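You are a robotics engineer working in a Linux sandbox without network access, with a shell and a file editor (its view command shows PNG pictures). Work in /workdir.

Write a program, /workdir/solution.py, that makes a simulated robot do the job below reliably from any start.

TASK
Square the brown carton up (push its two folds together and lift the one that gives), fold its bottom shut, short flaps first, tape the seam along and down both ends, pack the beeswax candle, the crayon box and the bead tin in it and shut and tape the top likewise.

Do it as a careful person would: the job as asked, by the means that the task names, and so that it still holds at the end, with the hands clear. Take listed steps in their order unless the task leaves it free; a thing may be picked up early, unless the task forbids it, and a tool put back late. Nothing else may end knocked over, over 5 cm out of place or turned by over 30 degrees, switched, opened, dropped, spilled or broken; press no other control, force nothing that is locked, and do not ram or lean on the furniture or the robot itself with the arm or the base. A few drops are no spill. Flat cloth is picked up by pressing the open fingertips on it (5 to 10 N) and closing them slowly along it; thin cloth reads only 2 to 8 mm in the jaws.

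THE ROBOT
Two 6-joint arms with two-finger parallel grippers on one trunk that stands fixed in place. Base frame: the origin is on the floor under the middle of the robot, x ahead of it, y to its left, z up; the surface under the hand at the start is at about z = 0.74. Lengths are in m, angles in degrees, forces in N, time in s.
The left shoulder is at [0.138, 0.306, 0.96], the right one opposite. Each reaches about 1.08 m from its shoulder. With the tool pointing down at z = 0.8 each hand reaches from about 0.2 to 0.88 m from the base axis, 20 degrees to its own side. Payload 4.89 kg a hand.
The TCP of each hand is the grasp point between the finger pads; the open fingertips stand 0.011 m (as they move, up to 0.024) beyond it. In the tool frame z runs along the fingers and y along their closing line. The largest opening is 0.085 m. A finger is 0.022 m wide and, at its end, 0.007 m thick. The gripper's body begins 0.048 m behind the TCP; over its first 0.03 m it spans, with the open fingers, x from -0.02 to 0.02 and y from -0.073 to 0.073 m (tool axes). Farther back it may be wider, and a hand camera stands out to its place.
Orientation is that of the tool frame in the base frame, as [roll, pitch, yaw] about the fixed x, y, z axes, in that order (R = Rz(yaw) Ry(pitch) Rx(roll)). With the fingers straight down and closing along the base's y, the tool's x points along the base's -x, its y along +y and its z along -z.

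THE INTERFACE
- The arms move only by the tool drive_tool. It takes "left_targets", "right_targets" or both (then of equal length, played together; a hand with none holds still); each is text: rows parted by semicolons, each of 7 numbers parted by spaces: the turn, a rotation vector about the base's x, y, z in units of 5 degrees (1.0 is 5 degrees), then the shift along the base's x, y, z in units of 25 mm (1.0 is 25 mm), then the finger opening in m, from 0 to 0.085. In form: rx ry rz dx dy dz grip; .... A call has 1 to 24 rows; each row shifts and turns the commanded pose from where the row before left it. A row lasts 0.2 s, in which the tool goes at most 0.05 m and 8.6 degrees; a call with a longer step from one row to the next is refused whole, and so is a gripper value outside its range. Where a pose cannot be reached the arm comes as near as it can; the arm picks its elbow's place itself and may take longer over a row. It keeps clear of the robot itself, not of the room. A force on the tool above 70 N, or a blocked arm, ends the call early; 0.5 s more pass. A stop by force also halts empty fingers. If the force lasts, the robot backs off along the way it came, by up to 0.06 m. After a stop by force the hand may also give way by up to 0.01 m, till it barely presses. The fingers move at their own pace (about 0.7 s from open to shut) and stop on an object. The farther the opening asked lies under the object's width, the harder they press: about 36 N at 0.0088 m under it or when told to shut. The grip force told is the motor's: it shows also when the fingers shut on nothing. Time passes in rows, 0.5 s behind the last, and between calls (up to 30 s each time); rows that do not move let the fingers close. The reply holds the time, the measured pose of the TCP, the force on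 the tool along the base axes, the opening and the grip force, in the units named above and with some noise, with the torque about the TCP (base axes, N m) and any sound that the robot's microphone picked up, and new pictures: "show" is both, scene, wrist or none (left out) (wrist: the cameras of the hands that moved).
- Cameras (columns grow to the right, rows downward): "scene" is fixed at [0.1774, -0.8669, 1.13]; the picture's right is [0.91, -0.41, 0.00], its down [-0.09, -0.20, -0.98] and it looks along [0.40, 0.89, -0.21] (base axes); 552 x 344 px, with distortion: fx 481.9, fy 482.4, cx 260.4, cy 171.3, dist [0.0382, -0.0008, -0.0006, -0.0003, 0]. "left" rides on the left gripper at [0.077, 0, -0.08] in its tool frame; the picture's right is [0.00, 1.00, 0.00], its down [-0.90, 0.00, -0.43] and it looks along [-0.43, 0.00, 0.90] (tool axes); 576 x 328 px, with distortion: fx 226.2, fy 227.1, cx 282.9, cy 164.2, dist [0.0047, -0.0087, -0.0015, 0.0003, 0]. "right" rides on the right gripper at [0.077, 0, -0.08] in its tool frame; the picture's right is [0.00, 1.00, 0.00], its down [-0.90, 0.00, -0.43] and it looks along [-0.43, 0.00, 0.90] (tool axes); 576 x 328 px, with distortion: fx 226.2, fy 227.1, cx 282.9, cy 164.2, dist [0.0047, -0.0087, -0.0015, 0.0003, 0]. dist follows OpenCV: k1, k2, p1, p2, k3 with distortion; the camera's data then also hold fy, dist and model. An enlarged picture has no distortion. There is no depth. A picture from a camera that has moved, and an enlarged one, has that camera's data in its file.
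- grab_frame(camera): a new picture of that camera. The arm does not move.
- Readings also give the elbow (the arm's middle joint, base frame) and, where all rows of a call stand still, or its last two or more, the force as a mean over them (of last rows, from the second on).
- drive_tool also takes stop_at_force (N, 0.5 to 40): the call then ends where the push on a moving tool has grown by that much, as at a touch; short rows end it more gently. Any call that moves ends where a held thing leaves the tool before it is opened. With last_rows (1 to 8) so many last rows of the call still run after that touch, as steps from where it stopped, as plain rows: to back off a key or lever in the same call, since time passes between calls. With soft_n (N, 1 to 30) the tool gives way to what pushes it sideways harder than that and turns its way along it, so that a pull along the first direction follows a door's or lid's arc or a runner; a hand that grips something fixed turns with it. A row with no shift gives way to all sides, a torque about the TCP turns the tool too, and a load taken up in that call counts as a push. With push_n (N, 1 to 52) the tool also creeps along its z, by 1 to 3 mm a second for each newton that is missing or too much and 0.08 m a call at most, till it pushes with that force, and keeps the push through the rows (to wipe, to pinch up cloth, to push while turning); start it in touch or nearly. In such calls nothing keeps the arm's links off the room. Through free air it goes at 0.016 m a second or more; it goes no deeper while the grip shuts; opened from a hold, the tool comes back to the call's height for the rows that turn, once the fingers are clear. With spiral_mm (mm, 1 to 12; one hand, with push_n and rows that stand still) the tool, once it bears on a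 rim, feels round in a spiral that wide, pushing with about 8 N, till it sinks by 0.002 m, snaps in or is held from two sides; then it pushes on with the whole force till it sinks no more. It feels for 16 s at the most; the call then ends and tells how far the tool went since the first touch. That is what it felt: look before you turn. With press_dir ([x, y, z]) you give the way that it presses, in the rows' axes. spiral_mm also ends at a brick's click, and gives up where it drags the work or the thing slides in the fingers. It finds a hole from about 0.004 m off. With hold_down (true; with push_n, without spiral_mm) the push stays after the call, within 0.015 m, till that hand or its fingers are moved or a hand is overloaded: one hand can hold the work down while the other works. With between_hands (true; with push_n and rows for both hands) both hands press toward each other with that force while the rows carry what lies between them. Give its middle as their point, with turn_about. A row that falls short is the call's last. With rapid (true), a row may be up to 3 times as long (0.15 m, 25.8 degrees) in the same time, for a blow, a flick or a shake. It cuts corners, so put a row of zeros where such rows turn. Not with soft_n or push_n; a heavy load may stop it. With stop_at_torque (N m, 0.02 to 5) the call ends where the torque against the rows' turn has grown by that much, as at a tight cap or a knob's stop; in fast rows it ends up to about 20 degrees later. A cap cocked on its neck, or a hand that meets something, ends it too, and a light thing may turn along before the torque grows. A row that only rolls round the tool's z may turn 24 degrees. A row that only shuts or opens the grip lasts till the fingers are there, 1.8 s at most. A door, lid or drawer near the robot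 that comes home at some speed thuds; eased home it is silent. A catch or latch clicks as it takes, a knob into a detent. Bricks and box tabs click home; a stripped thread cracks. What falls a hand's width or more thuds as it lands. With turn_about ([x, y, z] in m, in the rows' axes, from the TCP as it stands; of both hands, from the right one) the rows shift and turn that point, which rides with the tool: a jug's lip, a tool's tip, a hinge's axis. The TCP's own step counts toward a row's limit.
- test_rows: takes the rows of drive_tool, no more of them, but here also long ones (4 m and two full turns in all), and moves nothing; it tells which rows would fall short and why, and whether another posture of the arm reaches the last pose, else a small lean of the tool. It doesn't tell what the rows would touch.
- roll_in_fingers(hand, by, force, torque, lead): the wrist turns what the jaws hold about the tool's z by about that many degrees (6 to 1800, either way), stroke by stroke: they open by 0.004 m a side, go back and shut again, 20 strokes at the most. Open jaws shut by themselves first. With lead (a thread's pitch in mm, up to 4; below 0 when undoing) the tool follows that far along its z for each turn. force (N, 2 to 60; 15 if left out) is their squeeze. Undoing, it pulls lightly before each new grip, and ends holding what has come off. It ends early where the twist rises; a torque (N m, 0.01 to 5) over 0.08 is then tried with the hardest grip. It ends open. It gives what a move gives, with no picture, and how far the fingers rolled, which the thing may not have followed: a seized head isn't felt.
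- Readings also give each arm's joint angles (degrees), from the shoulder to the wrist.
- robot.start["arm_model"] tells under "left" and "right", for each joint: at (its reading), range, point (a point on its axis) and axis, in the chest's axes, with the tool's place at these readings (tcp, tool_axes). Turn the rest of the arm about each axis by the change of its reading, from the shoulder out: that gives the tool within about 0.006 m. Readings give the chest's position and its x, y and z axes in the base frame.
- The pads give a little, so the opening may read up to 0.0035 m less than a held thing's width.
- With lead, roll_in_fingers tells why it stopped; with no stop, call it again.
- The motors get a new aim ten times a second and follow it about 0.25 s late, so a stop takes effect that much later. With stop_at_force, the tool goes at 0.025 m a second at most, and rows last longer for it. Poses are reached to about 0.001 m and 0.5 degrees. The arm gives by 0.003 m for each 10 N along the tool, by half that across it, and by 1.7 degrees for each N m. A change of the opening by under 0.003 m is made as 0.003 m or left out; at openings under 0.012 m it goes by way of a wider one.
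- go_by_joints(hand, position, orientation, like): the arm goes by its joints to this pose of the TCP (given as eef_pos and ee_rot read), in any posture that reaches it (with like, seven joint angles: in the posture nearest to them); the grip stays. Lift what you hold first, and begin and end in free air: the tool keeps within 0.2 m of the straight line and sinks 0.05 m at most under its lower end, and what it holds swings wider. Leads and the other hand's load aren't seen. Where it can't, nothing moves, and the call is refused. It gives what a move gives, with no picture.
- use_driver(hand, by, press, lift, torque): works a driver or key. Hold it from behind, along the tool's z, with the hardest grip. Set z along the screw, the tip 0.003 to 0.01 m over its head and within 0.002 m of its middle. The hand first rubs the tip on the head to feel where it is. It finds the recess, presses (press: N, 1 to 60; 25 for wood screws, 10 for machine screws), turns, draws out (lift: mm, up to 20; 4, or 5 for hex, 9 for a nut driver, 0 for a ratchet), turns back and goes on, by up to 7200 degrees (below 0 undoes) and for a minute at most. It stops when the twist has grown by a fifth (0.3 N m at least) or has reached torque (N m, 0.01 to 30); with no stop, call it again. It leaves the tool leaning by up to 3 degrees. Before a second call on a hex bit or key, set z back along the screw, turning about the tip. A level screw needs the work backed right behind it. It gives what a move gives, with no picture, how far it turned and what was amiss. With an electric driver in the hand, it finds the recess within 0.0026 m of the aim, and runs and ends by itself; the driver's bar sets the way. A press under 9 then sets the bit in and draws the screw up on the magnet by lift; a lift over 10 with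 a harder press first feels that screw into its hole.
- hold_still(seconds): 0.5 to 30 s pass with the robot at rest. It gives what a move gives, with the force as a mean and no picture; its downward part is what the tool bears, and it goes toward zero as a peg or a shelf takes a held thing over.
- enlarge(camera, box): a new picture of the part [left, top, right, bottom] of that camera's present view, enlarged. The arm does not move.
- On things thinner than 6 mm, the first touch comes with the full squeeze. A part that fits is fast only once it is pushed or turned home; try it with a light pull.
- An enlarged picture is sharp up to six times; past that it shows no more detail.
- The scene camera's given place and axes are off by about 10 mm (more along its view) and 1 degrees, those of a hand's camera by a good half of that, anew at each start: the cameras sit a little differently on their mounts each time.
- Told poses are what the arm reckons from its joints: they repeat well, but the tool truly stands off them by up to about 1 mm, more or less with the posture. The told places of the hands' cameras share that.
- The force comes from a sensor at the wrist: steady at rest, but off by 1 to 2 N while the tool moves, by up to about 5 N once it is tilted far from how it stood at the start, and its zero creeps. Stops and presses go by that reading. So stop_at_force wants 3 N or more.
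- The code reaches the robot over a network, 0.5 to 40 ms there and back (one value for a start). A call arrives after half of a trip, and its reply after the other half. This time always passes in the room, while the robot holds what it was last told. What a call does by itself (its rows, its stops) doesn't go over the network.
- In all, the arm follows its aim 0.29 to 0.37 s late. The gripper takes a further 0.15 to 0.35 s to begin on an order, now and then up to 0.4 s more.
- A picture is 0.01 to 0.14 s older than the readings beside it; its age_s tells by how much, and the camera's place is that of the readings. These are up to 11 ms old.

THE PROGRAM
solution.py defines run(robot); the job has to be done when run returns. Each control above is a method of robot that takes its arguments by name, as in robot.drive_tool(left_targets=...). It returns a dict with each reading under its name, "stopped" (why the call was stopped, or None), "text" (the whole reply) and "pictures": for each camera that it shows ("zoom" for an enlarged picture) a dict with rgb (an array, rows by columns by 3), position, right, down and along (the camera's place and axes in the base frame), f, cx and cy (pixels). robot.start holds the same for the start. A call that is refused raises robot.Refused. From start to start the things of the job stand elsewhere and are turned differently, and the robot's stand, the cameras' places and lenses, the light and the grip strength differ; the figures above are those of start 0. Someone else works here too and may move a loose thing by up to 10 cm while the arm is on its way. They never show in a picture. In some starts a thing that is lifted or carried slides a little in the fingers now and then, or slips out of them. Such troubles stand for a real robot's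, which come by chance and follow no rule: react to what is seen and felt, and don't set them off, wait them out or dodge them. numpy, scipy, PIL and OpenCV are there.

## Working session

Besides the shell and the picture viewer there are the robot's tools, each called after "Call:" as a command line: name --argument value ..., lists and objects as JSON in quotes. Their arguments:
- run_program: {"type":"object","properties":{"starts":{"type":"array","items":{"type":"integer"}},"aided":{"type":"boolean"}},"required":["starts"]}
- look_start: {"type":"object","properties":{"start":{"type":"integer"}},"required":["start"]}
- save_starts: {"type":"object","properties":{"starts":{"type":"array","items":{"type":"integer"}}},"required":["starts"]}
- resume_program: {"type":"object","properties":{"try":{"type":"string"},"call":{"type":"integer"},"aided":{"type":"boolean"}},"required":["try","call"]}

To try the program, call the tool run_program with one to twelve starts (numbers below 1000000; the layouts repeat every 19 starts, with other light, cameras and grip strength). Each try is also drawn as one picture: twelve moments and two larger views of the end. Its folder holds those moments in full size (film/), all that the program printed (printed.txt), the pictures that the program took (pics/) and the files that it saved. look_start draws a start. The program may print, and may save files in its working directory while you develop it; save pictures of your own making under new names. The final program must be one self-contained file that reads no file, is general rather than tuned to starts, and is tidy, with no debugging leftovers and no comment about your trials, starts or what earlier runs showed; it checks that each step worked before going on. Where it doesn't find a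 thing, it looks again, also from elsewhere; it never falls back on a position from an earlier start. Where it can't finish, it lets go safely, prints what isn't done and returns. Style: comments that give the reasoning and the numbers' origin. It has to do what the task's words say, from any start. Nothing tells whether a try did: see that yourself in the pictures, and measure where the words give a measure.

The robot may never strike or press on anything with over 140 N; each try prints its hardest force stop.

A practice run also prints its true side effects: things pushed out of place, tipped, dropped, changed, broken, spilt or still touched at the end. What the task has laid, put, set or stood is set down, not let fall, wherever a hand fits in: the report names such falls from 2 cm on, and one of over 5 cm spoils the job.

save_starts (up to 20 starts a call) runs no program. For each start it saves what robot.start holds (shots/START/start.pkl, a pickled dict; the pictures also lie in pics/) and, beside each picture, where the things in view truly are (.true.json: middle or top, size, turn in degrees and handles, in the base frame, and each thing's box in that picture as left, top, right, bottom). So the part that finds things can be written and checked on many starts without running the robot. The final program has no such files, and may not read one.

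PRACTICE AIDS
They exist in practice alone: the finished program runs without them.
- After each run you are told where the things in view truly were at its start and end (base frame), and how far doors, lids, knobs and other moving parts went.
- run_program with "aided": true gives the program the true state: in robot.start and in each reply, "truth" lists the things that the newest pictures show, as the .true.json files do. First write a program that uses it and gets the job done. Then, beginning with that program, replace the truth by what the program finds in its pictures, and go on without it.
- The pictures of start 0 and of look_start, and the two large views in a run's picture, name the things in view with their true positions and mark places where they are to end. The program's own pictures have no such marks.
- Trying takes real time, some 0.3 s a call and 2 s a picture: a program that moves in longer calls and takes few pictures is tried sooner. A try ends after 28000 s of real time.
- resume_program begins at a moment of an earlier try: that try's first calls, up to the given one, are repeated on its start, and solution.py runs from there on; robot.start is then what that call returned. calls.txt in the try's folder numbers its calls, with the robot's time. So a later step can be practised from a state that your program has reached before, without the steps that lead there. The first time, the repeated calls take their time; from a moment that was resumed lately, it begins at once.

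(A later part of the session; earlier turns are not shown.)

```bash
cd /workdir; sed -n 1,380p src/i_job.py
```

```text
# ---------------------------------------------------------------- handling

class Worker:
    """What the steps of the job are made of: strokes in a frame, presses, picking up and setting down."""
    HIGH = 0.3      # the hands travel this high over the table: the carton stands up to 0.252

    def __init__(self, robot):
        self.arms = Arms(robot)
        self.eyes = Eyes(robot, self.arms)
        self.room = self.site = self.gun_home = self.gun_rest = self.seen = None
        self.places, self.lies = {}, {thing: thing for thing in LIES}
        self.carton, self.state, self.shape, self.views = None, 'flat', None, []
        self.packed, self.taped = [], []

    def easiest(self, frame, variants, ways):
        """The first variant of a step that the arms take with ease, or else the easiest."""
        return max(variants, key=lambda variant: min(1, *self.room.ease(frame, **ways(variant))))

    def play(self, frame, strokes, rest=0):
        for speed, *poses in strokes:
            self.arms.move(speed, rest=rest, **{hand: on(frame, way) for hand, way in zip(HANDS, poses) if way})

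    def come_to(self, frame, stroke):
        """Take both hands through free air to where a stroke begins."""
        self.arms.travel(**{hand: on(frame, way[0]) for hand, way in zip(HANDS, stroke[1:]) if way})

    def park(self, *hands):
        """Take hands well aside from the site."""
        sides = {hand: level(heading(self.site - BASE[hand]) + 50 * SIDE[hand]) for hand in hands}
        goals = {hand: (BASE[hand] + 0.47 * out + 0.15 * Z, leaning(out, 0), 0.085) for hand, out in sides.items()}
        if any(apart(self.arms.aim[hand], goal)[0] > 0.01 for hand, goal in goals.items()):
            self.arms.travel(**goals)

    def idle(self):
        """The force readings while nothing is touched; the sensors' zero creeps and changes with the tilt."""
        return {hand: self.arms.force(hand) for hand in HANDS}

    def push(self, hand, idle, direction):
        return (idle[hand] - self.arms.force(hand)) @ direction

    def check_squeeze(self, frame, idle, low, high):
        """Make sure that both hands press on what lies between them, and not too hard."""
        pushes = [self.push(hand, idle, -side * level(frame[2] + 90)) for hand, side in SIDE.items()]
        log('squeeze', pushes)
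        if not low < min(pushes) <= max(pushes) < high:
            raise Failed('the carton does not lie between the hands as it should')

    def bear(self, force, first, idle, direction, **poses):
        """Make hands push in a direction with this force.

        poses[hand](f) is the pose that would push with f if all stood exactly where it was seen.
        Returns the f that it really takes for each hand.
        """
        told, missing, gain = (dict.fromkeys(poses, value) for value in (first, 0.0, 1.0))
        for _ in range(9):
            self.arms.move(0.004, rest=2, **{hand: poses[hand](told[hand]) for hand in poses})
            for hand in poses:
                before, missing[hand] = missing[hand], force - self.push(hand, idle, direction)
                if before * missing[hand] < 0:      # overshot
                    gain[hand] = 0.55
                told[hand] += gain[hand] * np.clip(missing[hand], -7, 7)
            log('bear', force, told, missing)
            if all(abs(m) < 0.4 + 0.12 * force for m in missing.values()):
                return told
        raise Failed('a hand does not meet the carton where it was seen')

    @staticmethod
    def above(hand, pose, height):
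        """The pose at another height over the table, moved in or out as far as the arm's reach demands."""
        p = pose[0] + (TABLE + height - pose[0][2]) * Z
        options = [p + by * level(heading(p - BASE[hand])) for by in sorted(np.arange(-0.15, 0.151, 0.01), key=abs)]
        return max(options, key=lambda p: min(slack(hand, p, pose[1]), 5)), pose[1], pose[2]

    def locate(self, thing):
        """Look at a thing with the nearer hand."""
        hand = min(HANDS, key=lambda hand: np.linalg.norm(self.places[thing][:2] - BASE[hand][:2]))
        self.park(OTHER[hand])
        self.lies[thing], self.places[thing], self.seen = self.eyes.locate(thing, hand, self.places[thing])

    def grip(self, thing, hand, grasp, height=HIGH):
        """Grip a thing that has just been located; grasp(place) is the hand's pose when it holds it.

        A second picture from close by shows if it still lies there, and sharpens the measure.
        """
        def short_of(pose, by, opening):
            return pose[0] + by * Z - 0.4 * by * pose[1][:, 2], pose[1], opening

        lie, wide = self.lies[thing], self.lies[thing].width + 0.026
        hover = short_of(grasp(self.places[thing]), 0.065, 0.085)
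        self.park(OTHER[hand])
        self.arms.travel(**{hand: self.above(hand, hover, height)})
        self.arms.move(0.035, **{hand: hover})
        view = self.eyes.look(hand)
        place, confirmed = self.eyes.measure([view], lie, self.places[thing])
        if confirmed < 0.45 or np.linalg.norm(place[:2] - self.places[thing][:2]) > 0.015:
            raise Failed(f'the {thing.name} is not where it was seen')
        self.places[thing] = self.eyes.measure([view, self.seen], lie, self.places[thing])[0]
        goal = grasp(self.places[thing])
        self.arms.move(0.02, **{hand: short_of(goal, 0.04, wide)})
        if self.arms.move(0.005, **{hand: short_of(goal, 0, wide)}, stop_at_force=6):
            raise Failed(f'the fingers do not get down beside the {thing.name}')
        self.arms.set_opening(hand, goal[2])
        log('gripped', thing.name, self.arms.width(hand))
        if abs(self.arms.width(hand) - lie.width) > 0.004:
            self.arms.set_opening(hand, wide)
            raise Failed(f'the fingers have missed the {thing.name}')
        self.arms.loads[hand] = thing, goal

    def lower(self, hand, goal, opening):
        """Let the hand down till what it holds rests, and let go.

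        A thing that has slid in the fingers rests a little sooner; one that rests much sooner is on something else.
        """
        weight = 6 if self.arms.loads[hand][0] is GUN else 3
        touched = self.arms.move(0.005, stop_at_force=weight, **{hand: shifted(goal, -0.016 * Z)})
        log('lowered', touched, self.arms.pose(hand)[0] - goal[0])
        if not touched or self.arms.pose(hand)[0][2] > goal[0][2] + 0.024:
            raise Failed('a thing does not come to rest where it should')
        del self.arms.loads[hand]
        self.arms.set_opening(hand, opening)

    def carry(self, hand, goal, height=HIGH):
        """Carry a thing at a height to the open table; goal is the hand's pose when it lies there."""
        self.arms.travel(**{hand: self.above(hand, goal, height)})
        self.set_down(hand, goal)

    def set_down(self, hand, goal):
        thing = self.arms.loads[hand][0]
        self.arms.move(0.03, **{hand: shifted(goal, 0.035 * Z)})
        self.lower(hand, goal, min(self.lies[thing].width + 0.032, 0.085))
        self.arms.move(0.015, **{hand: shifted(self.arms.aim[hand], -0.07 * goal[1][:, 2])})    # so that no finger hooks it
        self.arms.rise(hand, self.HIGH)

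    def recover(self):
        """After a mishap: note where a thing was lost, draw the hands back, and put back what they still hold."""
        for hand in [hand for hand in self.arms.loads if not self.arms.holds(hand)]:
            self.places[self.arms.loads.pop(hand)[0]][:2] = self.arms.pose(hand)[0][:2]
        try:
            for hand in [hand for hand in HANDS if hand not in self.arms.loads]:
                p, R, opening = self.arms.aim[hand]
                with contextlib.suppress(OutOfReach):
                    self.arms.move(0.015, **{hand: (p - 0.04 * R[:, 2], R, opening)})
            for hand in HANDS:
                with contextlib.suppress(OutOfReach):
                    self.arms.rise(hand, self.HIGH)
            for hand, (_, back) in list(self.arms.loads.items()):
                self.park(OTHER[hand])
                self.carry(hand, back)
        except Slipped:
            self.recover()

    def let_go(self):
        """On giving up: a thing that can't be put back is set down on whatever is below it."""
        with contextlib.suppress(Failed):
            self.recover()
        while self.arms.loads:
            hand = self.arms.loads.popitem()[0]
            p, R, opening = self.arms.aim[hand]
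            with contextlib.suppress(Failed):
                self.arms.move(0.005, stop_at_force=6, **{hand: (np.r_[p[:2], TABLE + 0.026], R, opening)})
                self.arms.set_opening(hand, 0.085)
                self.arms.rise(hand, self.HIGH)


# ---------------------------------------------------------------- the job

class Job(Worker):

    # -- choosing the place to work

    def look_around(self):
        views, self.places = self.eyes.survey()
        self.room = Room(views, self.places[FLAT], self.places[GUN])
        self.gun_home, self.gun_rest = self.places[GUN].copy(), self.places[GUN].copy()
        coarse = box(np.arange(-0.2, 0.21, 0.01), np.arange(-0.2, 0.21, 0.02), range(-50, 31, 10))
        fine = box(np.arange(-0.012, 0.013, 0.003), np.arange(-0.02, 0.021, 0.005), range(-4, 5, 2))
        self.site = self.carton = self.best_site(self.best_site(self.places[FLAT] * [1, 1, 0] + coarse) + fine)

    def site_ease(self, sites):
        """For these places and headings of the carton, the ease of the hardest of all steps."""
        feet = all_placed(sites, FOOT)
        ease = np.minimum(self.room.lookup(self.room.to_edge, feet) / 0.02, self.room.gaps(feet) / 0.03).min(axis=1)
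        ease = np.where(ease > 0.45, np.minimum(ease, 1.6), -99)
        steps = [[taping_ends(rim, part, v) for v in variants] for rim in RIM.values() for part, variants in enumerate(TAPINGS)]
        steps += [[ends(rolling(*heights, slope)) for slope in SLOPES] for heights in ((0.1135, 0.0555), (0.12, 0.12))]
        steps += [[ends(squaring(lean)) for lean in (0, 30)]]
        steps += [[ends(creasing(rim, variant)) for variant in CREASINGS] for rim in RIM.values()]
        for variants in steps:
            hopeful = ease >= min(-0.5, ease.max() - 0.6)
            ease[hopeful] = np.minimum(ease[hopeful], np.max([self.room.ease(sites[hopeful], **ways) for ways in variants], axis=0))
            ease[~hopeful] = -99
        return ease

    def best_site(self, sites):
        ease = self.site_ease(sites)
        log('site ease', ease.max(), sites[np.argmax(ease - np.abs(sites[:, 2]) / 50)])
        return sites[np.argmax(ease - np.abs(sites[:, 2]) / 50)]

    # -- squaring

    def find_flat(self):
        """Measure the flat carton; returns its frame, with x along its folds."""
        near = self.places[FLAT]
        for distance, lean in ((0.43, 22), (0.55, 10)):
            views = self.eyes.look_aslant(near + [0, 0, 90], 0, distance, lean)
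            rough = search(views, FLAT, near, 0.2, near[2] + np.arange(-45, 46, 5))[0]
            place, confirmed = self.eyes.measure(views, FLAT, rough)
            log('flat', place)
            if confirmed > 0.5:
                self.places[FLAT] = place
                return place + [0, 0, 90]
        raise Failed('the flat carton is not to be seen')

    def place_for_flat(self, here):
        """Where the flat carton has to lie so that the fingers get at both folds; None if it lies well."""
        frames = np.r_[[here], self.site + box(np.arange(-0.08, 0.121, 0.01), np.arange(-0.12, 0.121, 0.005), range(-25, 26, 5))]
        first, *later = (all_placed(here + share * (frames - here), FLAT_OUTLINE @ turn(Z, 90)) for share in (0, 0.33, 0.66, 1))
        keep = self.room.gaps(np.concatenate(later, axis=1)).min(axis=1) >= min(self.room.gaps(first).min(), 0.005) - 0.001
        keep &= self.room.lookup(self.room.to_edge, later[-1]).min(axis=1) > -0.05
        frames = np.r_[[here], frames[keep]]
        _, left, right = pairs(0, [[shifted(pose, -0.035 * Y) for pose in folds(angle, 0, -0.004)] for angle in (0, 25)])
        ease = self.room.ease(frames, left=left, right=right)
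        ease[0] -= max(abs(here[2] - self.site[2]) - 25, 0) / 5       # in the air it is turned by 30 degrees at most
        far = sum(np.linalg.norm((frames - end) * [1, 1, 0.002], axis=1) for end in (here, self.site))
        best = np.argmax(np.minimum(ease, 1.2) - 2 * far)
        log('drag', here, frames[best], ease[0], ease[best])
        return frames[best] if ease[0] < 0.5 and ease[best] > ease[0] + 0.2 else None

    def drag(self, here, goal):
        """Slide the flat carton with a shut hand pressed on either half of it."""
        def hands(variant, height):
            x, y, lean = variant
            return {hand: [fingertips([x, y * side, height], leaning(level(-55 * side), lean), 0.0)] for hand, side in SIDE.items()}

        def pressing(hand, frame):          # the carton is 11 mm thick there, and the arm gives 0.4 mm a newton
            return lambda force: on(frame, hands(variant, 0.0125 - 0.0004 * force)[hand][0])

        variant = self.easiest([here, goal], list(itertools.product((0, -0.04), (0.14, 0.11), (15, 45))), lambda v: hands(v, 0.011))
        self.come_to(here, (0, *hands(variant, 0.1).values()))
        self.play(here, [(0.045, *hands(variant, 0.03).values())], rest=2)
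        told = self.bear(6, 3, self.idle(), -Z, **{hand: pressing(hand, here) for hand in HANDS})
        self.arms.move(0.008, 2, **{hand: [pressing(hand, f)(told[hand]) for f in np.linspace(here, goal, 9)] for hand in HANDS})
        self.places[FLAT] = goal - [0, 0, 90]
        self.play(goal, [(0.02, *hands(variant, 0.1).values())])

    def square(self):
        """Push the two folds together, lift the left one, which gives, and bend the walls past the right angle."""
        here = self.find_flat()
        for _ in range(3):
            goal = self.place_for_flat(here)
            if goal is None:
                break
            self.drag(here, goal)
            here = self.find_flat()
        # The hinge between the two lower walls lies 0.035 right of the middle; it ends 0.075 left of the site.
        start, end = here - 0.035 * level(here[2] + 90), self.site + 0.075 * level(self.site[2] + 90)
        down = pairs(0.04, [[shifted(p, rise * Z) for p in folds(0, 0, -0.007)] for rise in (0.12, 0.02)])
        self.come_to(start, down)
        place, confirmed = self.eyes.measure([self.eyes.look(hand) for hand in HANDS], FLAT, self.places[FLAT])
        if confirmed < 0.45 or np.linalg.norm((place - self.places[FLAT])[:2]) > 0.008:
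            raise Failed('the flat carton is not where it was seen')
        self.play(start, [down, pairs(0.01, [folds(0, 0, -0.007)])], rest=2)
        idle = self.idle()
        self.play(start, [pairs(0.004, [folds(0, 0, 0.0085)])], rest=2)
        self.check_squeeze(start, idle, 10, 35)
        self.play(start, [pairs(0.01, [folds(angle, 0, squeeze) for angle, squeeze in (
            (1, 0.0085), (2, 0.0085), (3, 0.0085), (4, 0.008), (6, 0.008), (10, 0.007), (15, 0.006), (20, 0.005))])], rest=2)
        self.check_squeeze(start, idle, 5, 30)
        rows = [on(start + (end - start) * share, list(folds(*row))) for share, *row in (
            (0, 25, 5, 0.004), (0.1, 27, 15, 0.003, 0.005), (0.3, 29.5, 24, 0.0025, 0.007), (0.5, 32, 32, 0.002, 0.008),
            (0.7, 35, 35, 0.002, 0.009), (0.9, 38, 38, 0.002, 0.01), (1, 45, 45, 0.002, 0.01))]
        self.arms.move(0.012, left=[row[0] for row in rows], right=[row[1] for row in rows])
        self.play(self.site, squaring(self.easiest(self.site, (0, 30), lambda lean: ends(squaring(lean)))))
        self.carton = self.site - 0.015 * level(self.site[2] + 90)

    # -- the squared carton

    def fit_carton(self, views, state, near):
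        """The numbers of a state's model within 0.12 of a place, and the share of its outline that is confirmed."""
        model, _, shape, spread = STATES[state]
        expected = np.r_[near, shape]
        found, confirmed = max((fit(views, model, start, [0.015, 0.015, 5, *spread])
                                for start in (expected, sweep(views, model, expected, 0.12))), key=lambda f: f[1])
        in_sight = np.mean([len(outline(view, [solid for solid, _ in model(found)])[0]) for view in views])
        return found, confirmed * ramp(in_sight, 0, 60) * np.all(np.abs(found[3:] - shape) < 4 * np.array(spread))

    def carton_is(self, goal):
        """Measure the carton, and tell whether it has reached this state or is still as it was.

        If it is not where it was left, it is sought all around from farther off, and then measured there.
        """
        states = sorted({goal, self.state} - {'flat'})
        for distance, lean in ((0.43, 22), (0.55, 10), (0.43, 22)):
            self.views = self.eyes.look_aslant(self.carton, STATES[goal][1], distance, lean)
            shifts = box((0, -0.2, 0.2), (0, -0.2, 0.2), (0, -60, 60)) if distance > 0.5 else [0]
            state, found, confirmed = max(((state, *self.fit_carton(self.views, state, self.carton + shift))
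                                           for state in states for shift in shifts), key=lambda option: option[2])
            log('carton', state, found, confirmed)
            if confirmed > 0.5:
                moved, self.carton = np.linalg.norm((found[:3] - self.carton)[:2]), found[:3]
                if moved < 0.06 or distance < 0.5:
                    self.state, self.shape = state, found[3:]
                    return state == goal
        if self.state != 'flat':
            raise Failed('the carton does not stand as it should')
        return False

    def check_unmoved(self, views, within=(0.018, 0.012, 6)):
        """Make sure that nothing has moved the carton since it was measured. From close by, its x is seen poorly."""
        model, _, _, spread = STATES[self.state]
        found, confirmed = fit(views, model, np.r_[self.carton, self.shape], [0.015, 0.015, 5, *spread], (24, 16, 10, 6, 3, 2))
        off = (found[:3] - self.carton) @ turn(Z, self.carton[2])
        log('unmoved', self.state, off, confirmed)
        if confirmed < 0.25 or np.any(np.abs(off) > within):
            raise Failed('the carton is not where it was seen')

    def approach(self, stroke):
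        self.come_to(self.carton, stroke)
        self.check_unmoved([self.eyes.look(hand) for hand in HANDS])

    def roll_over(self, before, after, angle=90, goal=None):
        """Turn the carton over by angle between both hands, and set it down at the goal, or else at the site."""
        lean, goal = self.shape[0] if self.state == 'squared' else 0, self.site if goal is None else goal
        slope = self.easiest([self.carton, goal], [slope - 45 + angle / 2 for slope in SLOPES],
                             lambda slope: ends(rolling(before, after, slope, lean, angle)))
        come, squeeze, roll, *leave = rolling(before, after, slope, lean, angle)
        log('slope', slope, goal)
        self.approach(come)
        self.play(self.carton, [come], rest=2)
        idle = self.idle()
        self.play(self.carton, [squeeze], rest=2)
        self.check_squeeze(self.carton, idle, 4, 18)
        frames = np.linspace(self.carton, goal, len(roll[1]))
        self.arms.move(roll[0], **{hand: list(map(on, frames, way)) for hand, way in zip(HANDS, roll[1:])})
        self.carton = goal
        self.play(goal, leave)

    def clamp_height(self):
        return RIM[self.state.split()[0]] - 0.04

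    def carry_to(self, goal):
        self.carton_is(self.state)
        self.roll_over(self.clamp_height(), self.clamp_height(), 0, goal)
        self.carton_is(self.state)

    def keep_at_site(self):
        """Carry the carton back if it has been pushed to where the work is hard; tells if it had to."""
        here, there = (self.site_ease(place[None])[0] for place in (self.carton, self.site))
        log('keep', here, there)
        if here < min(0.4, there - 0.4):
            self.tidy_gun()
            self.carry_to(self.site)
            return True

    def make_way(self):
        """Carry the carton away from a gun that has fallen too close to it; tells if it had to."""
        handle = placed(self.places[GUN], -0.06 * X)
        if from_box(handle, self.carton, (0.114, 0.0785), 0.23) > 0.12:
            return False
        goals = self.carton + box(np.arange(-0.15, 0.151, 0.01), np.arange(-0.2, 0.21, 0.02), (0,))
        self.room.mark_gun(self.places[GUN])
        first, *later = (self.room.gaps(all_placed(self.carton + share * (goals - self.carton), FOOT)).min(axis=1)
                         for share in (0, 0.33, 0.66, 1))
        self.room.mark_gun(None)
        goals = goals[(np.min(later, axis=0) >= np.minimum(first, 0.01))
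                      & (self.room.lookup(self.room.to_edge, all_placed(goals, FOOT)).min(axis=1) > 0)]
        ease = np.max([self.room.ease(goals, **ends(rolling(*[self.clamp_height()] * 2, slope - 45, angle=0)))
                       for slope in SLOPES], axis=0)
        gap = np.array([from_box(handle, goal, (0.114, 0.0785), 0.23) for goal in goals])
        score = np.minimum(ease, 0.5) + 10 * np.minimum(gap, 0.14) - np.linalg.norm(goals - self.carton, axis=1)
        log('make way', goals[score.argmax()], ease[score.argmax()], gap[score.argmax()])
        self.carry_to(goals[score.argmax()])
        return True

    def fold(self, end):
        self.keep_at_site()
        strokes = creasing(RIM[end], self.easiest(self.carton, CREASINGS, lambda v: ends(creasing(RIM[end], v))))
        self.approach(strokes[0])
```

```bash
cd /workdir; sed -n 381,760p src/i_job.py
```

```text
        self.play(self.carton, strokes)

    def gaps_around(self, thing):
        """A function that tells how far points are from all that stands around a thing."""
        def gaps(points):
            carton = from_box(points, self.carton, (0.112, 0.077), 0.178 if 'top' in self.state else 0.23, thing is not GUN)
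            if thing is GUN:
                return np.minimum(carton, self.room.gaps(points))
            # On the map the goods and their board are one patch, so they are taken one by one instead.
            others = [from_box(points, self.places[other], (0.0425, 0.025) if other is CRAYONS else (0.023, 0.023), 0.043)
                      for other in GOODS if other is not thing]
            return np.min([carton, self.room.gaps(points, -0.1), *others], axis=0)
        return gaps

    # -- the tape gun

    def gun_ease(self, places, hand='right', poses=(at_gun(TAKEN), at_gun(HELD))):
        way = [(p + height * Z, R, opening) for p, R, _ in poses for height, opening in ((0.004, 0.05), (0.07, 0.085), (0.17, 0.085))]
        return self.room.ease(places, gaps=self.gaps_around(GUN), **{hand: way})

    def place_for_gun(self, hand, pose, margin=-0.03):
        """The free place nearest to the gun's home at which a hand takes this pose, and the gun is easy to take for taping.

        The gun keeps margin from the table's edge, and leaves the site free.
        """
        moves = box(*[np.arange(-0.24, 0.241, 0.015)] * 2, range(-180, 180, 10))
        body = all_placed(self.gun_home + moves, np.concatenate(GUN_BODY)[::6])
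        room = np.min([self.gaps_around(GUN)(body), from_box(body, self.site, (0.13, 0.11), 0.2),
                       self.room.lookup(self.room.to_edge, body) - margin], axis=(0, 2))
        moves = moves[room > min(0.01, room.max() - 0.002)]
        ease, taking = self.gun_ease(self.gun_home + moves, hand, [pose]), self.gun_ease(self.gun_home + moves)
        best = np.argmax(5 * np.minimum(ease, 0.5) + np.clip(taking, -1, 0.6) - np.linalg.norm(moves * [1, 1, 0.002], axis=1))
        log('place for gun', hand, self.gun_home + moves[best], moves[best], ease[best], taking[best])
        return self.gun_home + moves[best]

    def skimming(self, way):
        """The gun's way through these poses, raised only as far as the table and the things on it demand.

        Should the gun slip out, it then has no speed to bounce off the table or to throw the carton over.
        """
        way = [way[0]] + [row for a, b in zip(way, way[1:]) for row in even_way('right', a, b)]
        lifts = np.arange(0, 0.31, 0.01)
        ease = self.room.eases((0, 0, 0), load=GUN_LOAD, gaps=self.gaps_around(GUN),
                               right=[shifted(row, (lift - TABLE) * Z) for row in way for lift in lifts]).reshape(len(way), -1)
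        needs = lifts[np.argmax(np.minimum(ease, 0.6) - lifts, axis=1)]
        rows_off = np.abs(np.subtract.outer(*[np.arange(len(way))] * 2))
        lifts = (needs - 0.025 * np.maximum(rows_off - 1, 0)).max(axis=1)
        log('skim', np.round(needs, 2), np.round(ease[np.arange(len(way)), np.int32(np.round(lifts * 100))], 1))
        return [shifted(row, lift * Z) for row, lift in zip(way, lifts)]

    def carry_gun(self, *way):
        self.arms.move(0.035, right=self.skimming([self.arms.aim['right'], *way]))

    def lay_gun_better(self):
        """Bring the gun nearer to lying well. The right hand also tips a fallen one; the left only fetches it."""
        lie, here = self.lies[GUN], self.places[GUN]
        ease, hand, grasp = max(((self.gun_ease(here, hand, [grasp])[0], hand, grasp) for hand in HANDS[::-1]
                                 for grasp in at_handle(lie)), key=lambda option: min(option[0], 0.4))
        log('lay better', LIES[GUN].index(lie), ease, hand, grasp[1][:, 2], grasp[1][:, 0])
        if ease < 0.1 and self.make_way():
            return
        if ease < -0.7:
            raise Failed('no hand gets at the tape gun')
        if hand == 'right' and lie is not GUN:
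            pose = tipped(lie, grasp)
            place = self.place_for_gun(hand, pose, 0.04)
        else:
            pose = grasp[0], turn(Y, -3) @ grasp[1], 0.0        # it sags in the fingers
            place = self.place_for_gun(hand, pose)
        height = 0.13 if np.all(np.abs(wrap(place - here)) < (0.1, 0.1, 30)) else self.HIGH
        self.grip(GUN, hand, lambda place: on(place, grasp))
        self.arms.rise(hand, 0.06, 0.008)
        self.arms.rise(hand, height)
        self.carry(hand, on(place, pose), height)
        self.places[GUN] = place

    def lay_gun_right(self):
        """Find the gun. If it has fallen, or lies awkwardly, lay it so that it can be taken for taping."""
        self.room.mark_gun(None)
        for _ in range(7):
            self.locate(GUN)
            if self.lies[GUN] is GUN and self.gun_ease(self.places[GUN])[0] > 0.3:
                return
            self.lay_gun_better()
        raise Failed('the tape gun does not lie so that it can be taken')

    def grip_gun(self):
        self.gun_rest = self.place_for_gun('right', at_gun(HELD))
        self.grip(GUN, 'right', lambda place: on(place, at_gun(TAKEN)))
        self.arms.loads['right'] = GUN, on(self.gun_rest, at_gun(HELD))

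    def put_gun_back(self, *way):
        self.carry_gun(*way, shifted(self.arms.loads['right'][1], 0.035 * Z))
        self.set_down('right', self.arms.loads['right'][1])
        self.places[GUN] = self.gun_rest.copy()

    def gun_rests(self):
        off = self.places[GUN] - self.gun_rest
        return self.lies[GUN] is GUN and np.hypot(*off[:2]) < 0.02 and abs(wrap(off[2])) < 10

    def tidy_gun(self):
        if not self.gun_rests():
            self.lay_gun_right()
            self.grip_gun()
            self.arms.rise('right', 0.06, 0.008)
            self.put_gun_back()

    def gun_is_back(self):
        self.locate(GUN)
        self.room.mark_gun(self.places[GUN])
        return self.gun_rests()

    # -- taping

    def measure_hold(self, top):
        """See how the gun sits in the fingers. Tape does not catch under a roller that is 3 degrees askew."""
        self.carry_gun(on(self.carton, before_taping(top)[0]))
        views = self.eyes.look_from(left=on(self.carton, facing_gun(top)))
        self.check_unmoved(views, (0.018, 0.006, 2.5))
        hold, confirmed = fit(views, partial(gun_in_hand, self.arms.pose('right')), HELD, (0.008, 0.004, 5), (16, 10, 6, 3, 2))
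        log('hold', hold, confirmed)
        if confirmed < 0.4 or np.any(np.abs(hold - HELD) > (0.02, 0.01, 9)):
            raise Failed('the tape gun does not sit in the fingers as it should')
        self.arms.loads['right'] = GUN, on(self.gun_rest, at_gun(hold))
        return hold

    def lay_tape(self, end):
        """Roll the tape up the far wall, along the seam and down the near wall, while the left hand holds the carton.

        Tape sticks from 4 N on, and much more than 6 N would pry the gun out of the fingers. The gun may
        slide in them, so where its roller stands is felt anew on the carton's top.
        """
        frame, top, arms, away = self.carton, RIM[end] + 0.0045, self.arms, level(self.carton[2])
        (far_dive, lean), (near_dive, towards) = (
            self.easiest(frame, variants, partial(taping_ends, RIM[end], part)) for part, variants in enumerate(TAPINGS))
        hold = self.measure_hold(top)

        def roller(x, z, dive):
            return on(frame, with_roller(np.array([x, 0, top + z]), dive, hold))

        def seam(x, z, facing, dive, force=6, more=0.0):
            return on(frame, on_seam(x, top + z, facing, dive, force, hold - more * X))

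        def feel_top(x, dive, first, idle):
            told = self.bear(6, first, idle, -Z, right=lambda f: seam(x, 0, 90, dive, more=0.001 * (6 - f)))['right']
            return 0.001 * (told - 6) * X

        def roll_wall(side, dive, heights, force, idle):
            told = force
            for z in heights:
                arms.move(0.005, right=seam(side * 0.114, z, 90 - 90 * side, dive, told))
                told = self.bear(force, told, idle, -side * away, right=partial(seam, side * 0.114, z, 90 - 90 * side, dive))['right']
            return told

        def pressing(pose):
            return lambda force: on(frame, shifted(pose, -0.00065 * force * Z))

        flaps, side = on_both_flaps(top, lean), beside_seam(top, towards)
        arms.move(0.03, rest=2, left=on(frame, shifted(flaps, 0.065 * Z)))
        idle = self.idle()
        arms.move(0.01, left=pressing(flaps)(16))
        self.bear(13, 16, idle, -Z, left=pressing(flaps))
        log('variants', far_dive, lean, near_dive, towards)

        # The far wall. Tape that has caught is heard as it comes off the roll; else it is pressed harder.
        arms.move(0.025, rest=2, right=on(frame, before_taping(top, hold)[1:]) + [roller(0.138, -0.06, far_dive)])
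        probe('beside')
        idle = self.idle()
        for force in (5.7, 7):
            rips = arms.rips
            told = roll_wall(1, far_dive, (-0.06, -0.04, -0.02), force, idle)
            arms.move(0.005, right=[seam(0.114, 0.002, 0, far_dive, told), roller(0.132, 0.006, far_dive)])
            if arms.rips > rips + 1:
                break
            arms.move(0.012, right=[roller(0.136, 0, far_dive), roller(0.136, -0.06, far_dive)])
        else:
            raise Failed('the tape does not catch')

        # The top. Once its far part is taped, the left hand changes over to beside the seam.
        arms.move(0.008, 4, right=[roller(0.13, 0.024, 80), roller(0.115, 0.028, 68), roller(0.102, 0.026, 60)])
        hold += feel_top(0.102, 60, -2, idle)
        arms.move(0.006, right=seam(0.045, 0, 90, 60))
        hold += feel_top(0.045, 60, 6, idle)
        arms.move(0.015, left=[on(frame, shifted(flaps, by)) for by in ([0, 0, 0.012], [-0.04, 0, 0.05], [-0.04, 0.14, 0.07])])
        arms.travel(left=on(frame, shifted(side, 0.05 * Z + 0.1 * Y)))
        arms.move(0.006, right=seam(-0.02, 0, 90, 50))
        arms.move(0.02, rest=2, left=on(frame, shifted(side, 0.02 * Z)))
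        self.bear(13, 13, self.idle(), -Z, left=pressing(side))
        hold += feel_top(-0.03, 48, 6, idle)
        arms.move(0.006, right=[seam(-0.06, 0, 90, 42), seam(-0.09, 0, 90, near_dive + 6)])
        hold += feel_top(-0.09, near_dive + 6, 6, idle)
        log('slid', hold)

        # The near wall. The roller swings wide round the edge, where it would wedge.
        arms.move(0.005, rest=2, right=[seam(-0.106, 0, 90, near_dive + 4), *(roller(x, z, near_dive) for x, z in (
            (-0.115, 0.013), (-0.126, 0.009), (-0.135, -0.001), (-0.137, -0.009)))])
        roll_wall(-1, near_dive, (-0.009, -0.025, -0.042, -0.06), 6, self.idle())
        probe('near')
        self.taped.append(end)

        # The tape parts when the gun is drawn 0.1 away from where it sticks.
        arms.move(0.015, right=on(frame, after_taping(top, near_dive, hold)))
        arms.move(0.015, left=on(frame, shifted(side, 0.06 * Z)))

    def tape(self, end):
        self.lay_gun_right()
        if self.keep_at_site():
            self.lay_gun_right()
        self.grip_gun()
        self.carton_is(self.state)
        log('STEP gun')
        self.arms.rise('right', 0.06, 0.008)
        self.lay_tape(end)
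        self.put_gun_back()

    def is_taped(self, end):
        """Whether tape is seen every 2 cm along the seam, and 4 cm down both ends.

        It gleams when seen against the light, so the top is looked at from both ends.
        """
        top = RIM[end] + 0.0045
        self.carton_is(end + ' shut')
        if end not in self.taped:
            return False
        self.taped.remove(end)
        views = list(self.views)
        for side in (-1, 1):
            def poses(lean):
                pose = over_end(top, side, lean)
                return [shifted(pose, -0.11 * side * X + (top + 0.16 - pose[0][2]) * Z), pose]

            hand, lean = self.easiest(self.carton, list(itertools.product(HANDS, (0, 15))), lambda v: {v[0]: poses(v[1])})
            self.park(OTHER[hand])
            for pose in on(self.carton, poses(lean)):
                views += self.eyes.look_from(**{hand: pose})
            self.arms.rise(hand, top + 0.15)
        spots = [([x, 0, top], Z) for x in np.linspace(-0.1, 0.1, 11)]
        spots += [([side * 0.114, 0, top - down], side * X) for side in (-1, 1) for down in (0.016, 0.028, 0.04)]
        contrasts = np.max([[tape_contrast(view, self.carton, *spot) for spot in spots] for view in views], axis=0)
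        log('tape', np.round(contrasts.min(axis=1), 2))
        if contrasts.min() > 0.2:       # bare card gives up to 0.1, tape 0.3 to 1.4
            self.state = end + ' shut'
        return contrasts.min() > 0.2

    # -- packing

    def grasp_ease(self, thing, hand, frames, lean, off):
        way = [shifted(at_goods(lean, off), height * Z) for height in (0.004, 0.1, 0.2)]
        return self.room.ease(frames, gaps=self.gaps_around(thing), **{hand: way})

    def best_grasp(self, thing, hands, leans, off):
        """The first way to take one of the goods that is easy, or else the easiest: (ease, hand, lean, turn)."""
        turns = np.array((0, 180) if len(self.lies[thing].headings) > 1 else range(-180, 180, 10))
        options = []
        for lean, hand in itertools.product(leans, hands):
            ease = self.grasp_ease(thing, hand, self.places[thing][:3] + turns[:, None] * Z, lean, off)
            options.append((ease.max(), hand, lean, turns[ease.argmax()]))
        log('grasp', thing.name, options)
        return max(options, key=lambda option: min(option[0], 0.5))

    def take(self, thing, hand, lean, turned, off):
        """Pick one of the goods up. It is gripped as high as if it stood on the board, wherever it stands."""
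        p, R, _ = shifted(at_goods(lean, off), BOARD * Z)
        opening = self.lies[thing].width - 0.006        # a firm grip, but less than the hardest
        self.grip(thing, hand, lambda place: on(place[:3] + turned * Z, (p, R, opening)), CARRY)
        self.arms.rise(hand, CARRY)

    def packing_hands(self, thing):
        x, lean, off = SLOTS[thing]
        way = [shifted(at_goods(lean, off), x * X + height * Z) for height in (0, 0.2)]
        ease = {hand: self.room.ease(self.carton, **{hand: way})[0] for hand in HANDS}
        return [hand for hand in HANDS if ease[hand] >= min(0.5, max(ease.values()))]

    def bring_near(self, thing):
        """Fetch a thing that can't be taken as it has to be for packing, and set it down where it can."""
        _, hand, lean, turned = self.best_grasp(thing, HANDS, (0, 20, 30, 40, 48), 0)
        spots = self.carton + box(*[np.arange(-0.3, 0.31, 0.02)] * 2, range(-100, 101, 20))
        local = np.abs((spots - self.carton) @ turn(Z, self.carton[2]))[:, :2]
        spots = spots[((local - [0.114, 0.0785]).max(axis=1) > 0.07) & (self.room.lookup(self.room.to_things, spots) > 0.06)
                      & (self.room.lookup(self.room.to_edge, spots) > 0.05)]
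        ease = np.minimum(self.grasp_ease(thing, hand, spots, lean, 0), np.max(
            [self.grasp_ease(thing, h, spots, *SLOTS[thing][1:]) for h in self.packing_hands(thing)], axis=0))
        spot = spots[np.argmax(np.minimum(ease, 0.8) - np.linalg.norm((spots - self.places[thing][:3])[:, :2], axis=1))]
        log('bring near', thing.name, hand, lean, spot, ease.max())
        self.take(thing, hand, lean, turned, 0)
        self.carry(hand, (*on(spot, shifted(at_goods(lean), 0.004 * Z))[:2], self.arms.aim[hand][2]), CARRY)
        self.places[thing] = np.r_[spot, 0]
        self.locate(thing)

    def pack(self, thing):
        x, lean, off = SLOTS[thing]
        self.keep_at_site()
        self.locate(thing)
        if self.best_grasp(thing, self.packing_hands(thing), (lean,), off)[0] < 0.1:
            self.bring_near(thing)
        _, hand, _, turned = self.best_grasp(thing, self.packing_hands(thing), (lean,), off)
        self.take(thing, hand, lean, turned, off)
        width = self.lies[thing].width

        def at(x, height, opening=width - 0.006):
            return (*on(self.carton, shifted(at_goods(lean, off), x * X + height * Z))[:2], opening)

        entry = x - 0.015 * np.sign(x) * (abs(x) > 0.03)
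        self.check_unmoved(self.eyes.look_from(**{hand: self.above(hand, at(entry, 0), CARRY)}))
        self.arms.move(0.025, **{hand: [at(entry, 0.07), at(x, 0.05)]}, rest=1)
        self.lower(hand, at(x, 0.01), width + 0.008)
        self.arms.move(0.02, **{hand: [at(x, 0.05, width + 0.008), at(entry, 0.07, width + 0.008)]})
        self.arms.rise(hand, self.HIGH)
        self.places[thing] = np.r_[self.carton + x * level(self.carton[2]), 0.0075]
        self.packed.append(thing)

    def is_packed(self, thing):
        """Whether the thing has been set down in the carton and is seen there."""
        if thing in self.packed:
            hand = self.packing_hands(thing)[0]
            view, = self.eyes.look_from(**{hand: self.eyes.viewpoint(hand, self.carton, 0.05, 0.42, self.carton[2])})
            _, place, sure = self.eyes.recognise(view, thing, self.places[thing])
            if sure < SURE or np.any(np.abs((place[:3] - self.carton) @ turn(Z, self.carton[2]))[:2] > (0.1, 0.065)):
                self.packed.remove(thing)
        return self.carton_is('top open') and thing in self.packed

    # -- the whole job

    def steps(self):
        """Each step's name, what is done, and the check that it has worked."""
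        def closing(end):
            return [(f'fold the {end}', partial(self.fold, end), partial(self.carton_is, end + ' folded')),
                    (f'tape the {end}', partial(self.tape, end), partial(self.is_taped, end)),
                    (f'put the gun back after taping the {end}', self.tidy_gun, self.gun_is_back)]

        def rolled(name, before, after, state):
            return name, partial(self.roll_over, before, after), partial(self.carton_is, state)

        return [('find the things', self.look_around, lambda: self.site is not None),
                ('square the carton', self.square, partial(self.carton_is, 'squared')),
                rolled('stand it bottom up', 0.1135, 0.126, 'bottom open'), *closing('bottom'),
                rolled('turn it on its end', 0.126, 0.1135, 'on its end'), rolled('stand it upright', 0.1135, 0.0555, 'top open'),
                *[(f'pack the {thing.name}', partial(self.pack, thing), partial(self.is_packed, thing)) for thing in GOODS],
                *closing('top')]

    def attempt(self, name, action):
        """What an action or a check returns; after a mishap, None."""
        try:
            return action()
        except Failed as mishap:
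            print(f'{name}: {mishap}')
            log('MISHAP', name, mishap)
            self.recover()

    def do(self, name, action, worked):
        for _ in range(5):
            self.attempt(name, action)
            if self.attempt(name, worked):
                return
        raise Failed('five attempts have failed')


def run(robot):
    job = Job(robot)
    steps = job.steps()
    try:
        while steps:
            job.do(*steps[0])
            del steps[0]
        print('The carton is packed, and taped at its bottom and its top.')
    except Exception as reason:         # whatever it is, the hands must not stay loaded
        print(f'Given up: {reason}. Not done: {"; ".join(name for name, *_ in steps)}.')
        job.let_go()
    if job.site is not None:
        with contextlib.suppress(Failed):
            job.park(*HANDS)
```

```bash
cd /workdir; cat dev/hook.py dev/e36.py dev/ed.py dev/pk.py; cat sm.sh tp.sh dr.sh lg.sh; ls dev
```

```text
# ---- development hooks
import pickle,time,traceback,zlib,base64,os
np.set_printoptions(precision=4,suppress=True,linewidth=250)
LOG=open('log.txt','w')
def say(*a): print(*a,file=LOG,flush=True)
STATE=None; FIRST=0
class Spy:
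    def __init__(s,robot): s.r=robot; s.start=robot.start; s.Refused=robot.Refused; s.pics=[]; s.truth={}; s.n=FIRST; s.t=0; s.new={}; s.note(robot.start,'start')
    def note(s,r,name):
        t=r.get('truth')
        if 'left_eef_pos' in r: s.last={k:v for k,v in r.items() if 'eef' in k or 'ee_rot' in k}
        if t:
            if isinstance(t,dict): t=t.get('things',t)
            for k in t: s.truth[k['name']]=k; s.new[k['name']]=k
        for c,p in r.get('pictures',{}).items():
            s.pics.append(dict(p,cam=c,n=s.n,tag=name,truth={k['name']:k for k in t or []},reading=s.last))
        s.t=r.get('time_s',s.t)
        for l in r['text'].split('\n'):
            if l.startswith('heard') or 'out of reach' in l: say('   ',s.n,l[:200])
        if r.get('stopped'): say('   ',s.n,r['stopped'][:100])
    def __getattr__(s,name):
        def f(**kw):
            r=getattr(s.r,name)(**kw); s.n+=1; s.note(r,name); return r
        return f
    def state(s,job):
        d={k:v for k,v in job.__dict__.items() if k not in('arms','eyes','room','seen','views')}; d['places']={t.name:p for t,p in job.places.items()}; d['lies']={t.name:LIES[t].index(l) for t,l in job.lies.items()}; d['packed']=[t.name for t in job.packed]
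        return dict(job=d,room=job.room.__dict__ if job.room else None,loads={h:(t.name,p) for h,(t,p) in job.arms.loads.items()},cams={h:(c.error,c.gains) for h,c in job.eyes.cameras.items()},aim=job.arms.aim)
    def dump(s,job): pickle.dump(dict(s.state(job),pics=s.pics,truth=s.truth),open('survey.pkl','wb'))
def carton_truth(T):
    o=''
    for k,v in sorted(T.items()):
        if 'now' in v and 'carton' in k: o+=f"{k[13:].replace(' flap','').replace(' bottom','B').replace(' top','T').replace(' wall','W')}={v['now']:.0f} "
    c=T.get('brown carton')
    if c: o+=f"c={c['centre']} yaw={c['yaw']} tilt={c.get('tilt')}"
    return o
def fmt(x):
    if isinstance(x,dict): return {k:fmt(v) for k,v in x.items()}
    if isinstance(x,(list,tuple)): return [fmt(v) for v in x]
    if isinstance(x,np.ndarray): return np.round(x.astype(float),4).tolist()
    return round(float(x),4) if isinstance(x,(float,np.floating)) else x
def log(*a):
    say(f'[{SPY.n} t={SPY.t:.0f}]',*map(fmt,a))
    if SPY.new and a[0] in('carton','flat'): say('      true:',carton_truth(SPY.new)); SPY.new={}
    if a[0].startswith('STEP'):
        st=SPY.state(JOB)
        if st['room']: st['room']={k:v for k,v in st['room'].items()}
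        open(f'state_{SPY.n}.pkz','wb').write(zlib.compress(pickle.dumps(st)))
def tr(tag='',cams='scene'):
    SPY.new={}
    for c in cams.split(): SPY.grab_frame(camera=c)
    say(f'   [{SPY.n}] {tag} true:',carton_truth(SPY.new))
def rep(tag=''):
    a=JOB.arms; o=f'[{SPY.n} t={SPY.t:.0f}] {tag}'
    f=lambda a,n=1:','.join('%.*f'%(n,x) for x in a)
    for h in HANDS:
        p,R=a.pose(h); o+=f' |{h[0]} p={f(p,4)} e={f((p-a.aim[h][0])*1000)} a={apart(a.pose(h),a.aim[h])[1]:.1f} F={f(a.force(h))} w={a.width(h)*1000:.1f}'
    say(o)
def restore(st):
    job=Job.__new__(Job); job.arms=Arms(SPY); job.eyes=Eyes.__new__(Eyes); job.eyes.robot,job.eyes.arms,job.eyes.cameras=SPY,job.arms,{}
    for h,(e,g) in st['cams'].items():
        c=job.eyes.cameras[h]=Camera.__new__(Camera); c.error,c.gains,c.features,c.pairs=e,g,[],[]
    job.room=Room.__new__(Room); job.room.__dict__.update(st['room']); job.__dict__.update(dict(taped=[],state=None,shape=None,packed=[],lies={}),**st['job']); N={t.name:t for t in LIES}; job.lies={t:LIES[t][job.lies.get(t.name,0)] for t in LIES}; job.packed=[N[n] for n in job.packed]; job.arms.loads={h:(N[n],p) for h,(n,p) in st.get('loads',{}).items()}; job.places={t:job.places[t.name] for t in (FLAT,GUN,*GOODS)}
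    if job.gun_home is None: job.gun_home=job.places[GUN].copy()
    if not hasattr(job,'gun_rest'): job.gun_rest=job.gun_home.copy()
    for h in HANDS: job.arms.aim[h]=st['aim'][h] if 'aim' in st and apart(st['aim'][h],job.arms.pose(h))[0]<0.008 else (*job.arms.pose(h),min(0.085,round(job.arms.width(h),3)))
    return job
def run(robot):
    global SPY,JOB
    SPY=Spy(robot); JOB=restore(pickle.loads(zlib.decompress(base64.b64decode(STATE)))) if STATE else Job(SPY)
    try: main(JOB)
    except Exception: say('\n'.join(l for l in traceback.format_exc().split('\n') if 'File' in l or not l.startswith(' '))[-700:]); print(traceback.format_exc()[-200:])
    finally: SPY.dump(JOB)
def gun_truth():
    t=SPY.new.get('blue tape gun')
    if not t: return ''
    p,R=JOB.arms.pose('right'); GRIP=np.array([-0.052,-0.0175,0]); T=leaning(X,41)@R.T; c=T@(np.array(t['centre'])-p)+GRIP; h=T@(np.array(t['handles'][0])-p)+GRIP
    return 'true hold [%.4f %.4f %.1f]'%(-0.052-c[0],-(h[2]+(c[2]-h[2])*.45),41-np.degrees(np.arctan2(c[2]-h[2],.094)))
def probe(tag,hand=None):
    tr(tag,hand or 'scene'); t=SPY.new.get('blue tape gun',{}); say('      ',gun_truth(),t.get('centre'),t.get('yaw'),t.get('tilt')); rep()
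BEGIN=None; END=None
def main(job):
    steps=job.steps(); names=[n[0] for n in steps]
    for step in steps[names.index(BEGIN) if BEGIN else 0:]:
        if step[0]==END: break
        if job.room: log('STEP',step[0])
        job.do(*step)
    job.park(*HANDS); log('DONE'); print('DONE')
# practice: the gun is let fall at random rows of its free moves
class Dropper(Spy):
    left=0; rng=None; at=None; pause=False; bad=0
    def drive_tool(s,**kw):
        call=Spy.__getattr__(s,'drive_tool')
        if s.at is None or s.pause or 'right' not in JOB.arms.loads or 'right_targets' not in kw or 'stop_at_force' in kw: return call(**kw)
        rows=[r.split() for r in kw['right_targets'].split(';')]
        for k,r in enumerate(rows):
            v=np.array(r,float); d=max(np.linalg.norm(v[3:6])*0.025,np.linalg.norm(v[:3])*5/8*0.04)
            if d>0.0085: s.at-=d
            if s.at<0: break
        else: return call(**kw)
        s.at=None; s.bad=0; rows=rows[:k+2]+[['0']*7]*3
        rows=[r[:6]+['0.06'] if i>=max(k-1,0) else r for i,r in enumerate(rows)][:24]
        r=call(right_targets='; '.join(' '.join(r) for r in rows))
        call(right_targets='0 0 0 0 0 0 0.085; 0 0 0 0 0 0 0.085')
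        r=call(right_targets='0 0 0 0 0 0 0.0')
        if r['right_gripper_width']>0.01: say('HOOKED'); 
        r['stopped']='the held thing left the tool'; SPY.new={}
        Spy.__getattr__(s,'grab_frame')(camera='scene'); t=SPY.new.get('blue tape gun',{})
        say(f'[{s.n} t=0] DROP at',np.round(r['right_eef_pos'],2),'->',t.get('centre'),t.get('yaw'),t.get('tilt'),'|',carton_truth(SPY.new)[-50:])
        return r
_probe=probe; _print=print; _back=Job.put_gun_back; _attempt=Job.attempt
def probe(tag,hand=None):
    SPY.pause=True
    if tag=='beside': _probe(tag,'left')
def print(*a,**k):
    if k or a[0]=='DONE': _print(*a,**k)
    else:
        SPY.bad+=1
        if SPY.bad==5: raise RuntimeError('enough')
def back(job,*w): SPY.pause=False; _back(job,*w)
Job.put_gun_back=back
def main(job):
    SPY.__class__=Dropper; rng=np.random.default_rng(int(abs(SPY.start['left_eef_pos'][0]*1e4)+sum(p['rgb'].sum() for p in SPY.start['pictures'].values())))
    tape=Job.tape; n={'bottom':NB,'top':NT}
    def taping(job,end):
        SPY.pause=False
        if n[end]: n[end]-=1; SPY.at=rng.uniform(0.02,SPAN); say('drop after',SPY.at)
        try: tape(job,end)
        finally: SPY.at=None
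    Job.tape=taping; steps=job.steps(); names=[s[0] for s in steps]
    for step in steps[names.index(BEGIN) if BEGIN else 0:]:
        if step[0]==END: break
        if job.room: log('STEP',step[0])
        job.do(*step)
    job.park(*HANDS); log('DONE'); print('DONE')
NB,NT,SPAN=3,3,1.6
def sub(f,a,b,n=1):
    f='/workdir/'+f; s=open(f).read(); assert s.count(a)>=1,(f,a[:60]); open(f,'w').write(s.replace(a,b) if n==0 else s.replace(a,b,n))
def cut(f,a,b,new):
    f='/workdir/'+f; s=open(f).read(); i=s.index(a); j=s.index(b,i) if b else len(s); open(f,'w').write(s[:i]+new+s[j:])
A,B,C,D,E,F,G,H,I=('src/'+n+'.py' for n in 'a_geom b_arm c_vision d_things e_look f_room g_poses h_strokes i_job'.split())
# pk.py run cols scale call[:cam] ... -> m.png from survey.pkl
import sys,pickle,numpy as np
from PIL import Image,ImageDraw
cols,sc=int(sys.argv[1]),float(sys.argv[2]); ims=[]; cache={}
for a in sys.argv[3:]:
    if '_start' in a: run=a; P=cache.setdefault(run,pickle.load(open(f'/workdir/runs/{run}/survey.pkl','rb'))['pics']); continue
    for p in P:
        if p['n']==int(a): ims.append((f"{run} {a} {p['cam']}",Image.fromarray(p['rgb'])))
w,h=int(576*sc),int(335*sc); W=Image.new('RGB',(w*cols,h*((len(ims)+cols-1)//cols)))
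for i,(t,m) in enumerate(ims):
    s=min(w/m.width,h/m.height); m=m.resize((int(m.width*s),int(m.height*s)),Image.LANCZOS); ImageDraw.Draw(m).text((3,3),t,fill=(255,255,0)); W.paste(m,(w*(i%cols),h*(i//cols)))
W.save('/workdir/m.png')
#!/bin/bash
# sm.sh run : mishaps and checks of all starts of a run
for d in runs/$1_start*; do echo "== $d"; grep -E 'MISHAP|thud|\] tape \[|\] slid|DONE|bring near|blocked|out of reach|Error' $d/log.txt | sed -e 's/; the commanded.*//; s/, approached.*//; s/0\.\([0-9]\)/.\1/g; s/, / /g' | cut -c1-${2:-130}; done
#!/bin/bash
# one line per taping: forces on the far wall, sounds
for d in runs/$1_start*; do python - $d <<'P'
import sys,re
o=''
for l in open(sys.argv[1]+'/log.txt'):
    if 'variants' in l: o=sys.argv[1][-7:]+' '+l.split('variants')[1].strip()+' |'
    elif not o: continue
    elif 'gun c=' in l and '|' in o and 'g(' not in o: o+=' g('+re.search(r'c=\[(.*?)\]',l)[1].strip()+')'
    elif m:=re.search(r"bear (\S+) \{'right': (\S+)\} \{'right': (\S+)\}",l): o+=f' {float(m[1])-float(m[3]):.1f}'
    elif 'heard' in l: o+=' '+''.join(w[0].upper() for w in re.findall('rip|snap|thud',l))
    elif 'bear 13' in l and not o.endswith('/'): o+=' /'
    elif '] tape [' in l: print(o,'->',round(min(eval(l.split('tape ')[1])),2)); o=''
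P
done
#!/bin/bash
# drops and their recovery
for d in runs/$1_start*; do echo "== $d"; grep -E 'MISHAP|DROP|HOOK|make way|lay better|DONE|blocked|limit|Error|Failed' $d/log.txt | grep -v 'has slipped out' | sed -E 's/ t=[0-9]+//; s/; the commanded.*//; s/\|.*c=/| c=/; s/(lay better [0-9] -?[0-9]\.[0-9])[0-9]* (.).*/\1\2/; s/(\.[0-9]{2})[0-9]+/\1/g; s/0\.([0-9])/.\1/g; s/, / /g; s/ tilt=90//; s/MISHAP (tape|put) the [a-z]* /! /' | cut -c1-110 | tr '\n' ';' | sed 's/;\(\[[0-9]*\] DROP\)/\n\1/g'; echo; done
#!/bin/bash
# lg.sh run from to : log lines of calls from..to
awk -v a=$2 -v b=$3 '{ if (match($0,/^ *\[?[0-9]+/)) { s=substr($0,RSTART,RLENGTH); gsub(/[^0-9]/,"",s); n=s+0 } if (n>=a && n<=b) print }' runs/$1/log.txt | sed -e 's/np.int64//g; s/; the commanded.*//; s/, approached as far as the arm can//' | cut -c1-${4:-170}
_state.py
ba.py
cal.py
cal2.py
cal3.py
e1.py
e10.py
e11.py
e12.py
e13.py
e14.py
e15.py
e16.py
e17.py
e18.py
e19.py
e2.py
e20.py
e21.py
e22.py
e23.py
e24.py
e25.py
e26.py
e3.py
e30.py
e31.py
e32.py
e33.py
e34.py
e35.py
e36.py
e37.py
e38.py
e4.py
e5.py
e6.py
e7.py
e8.py
e9.py
ed.py
hook.py
k1.py
kin.py
lib0.py
lib1.py
pk.py
plans.py
rooms.pkl
sites.pkl
sites.py
t_all.py
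t_plan.py
t_plan2.py
t_plan3.py
t_plan4.py
t_room.py
t_site.py
t_skim.py
t_skim2.py
t_start.py
t_vis.py
tv.py
vis.py
```

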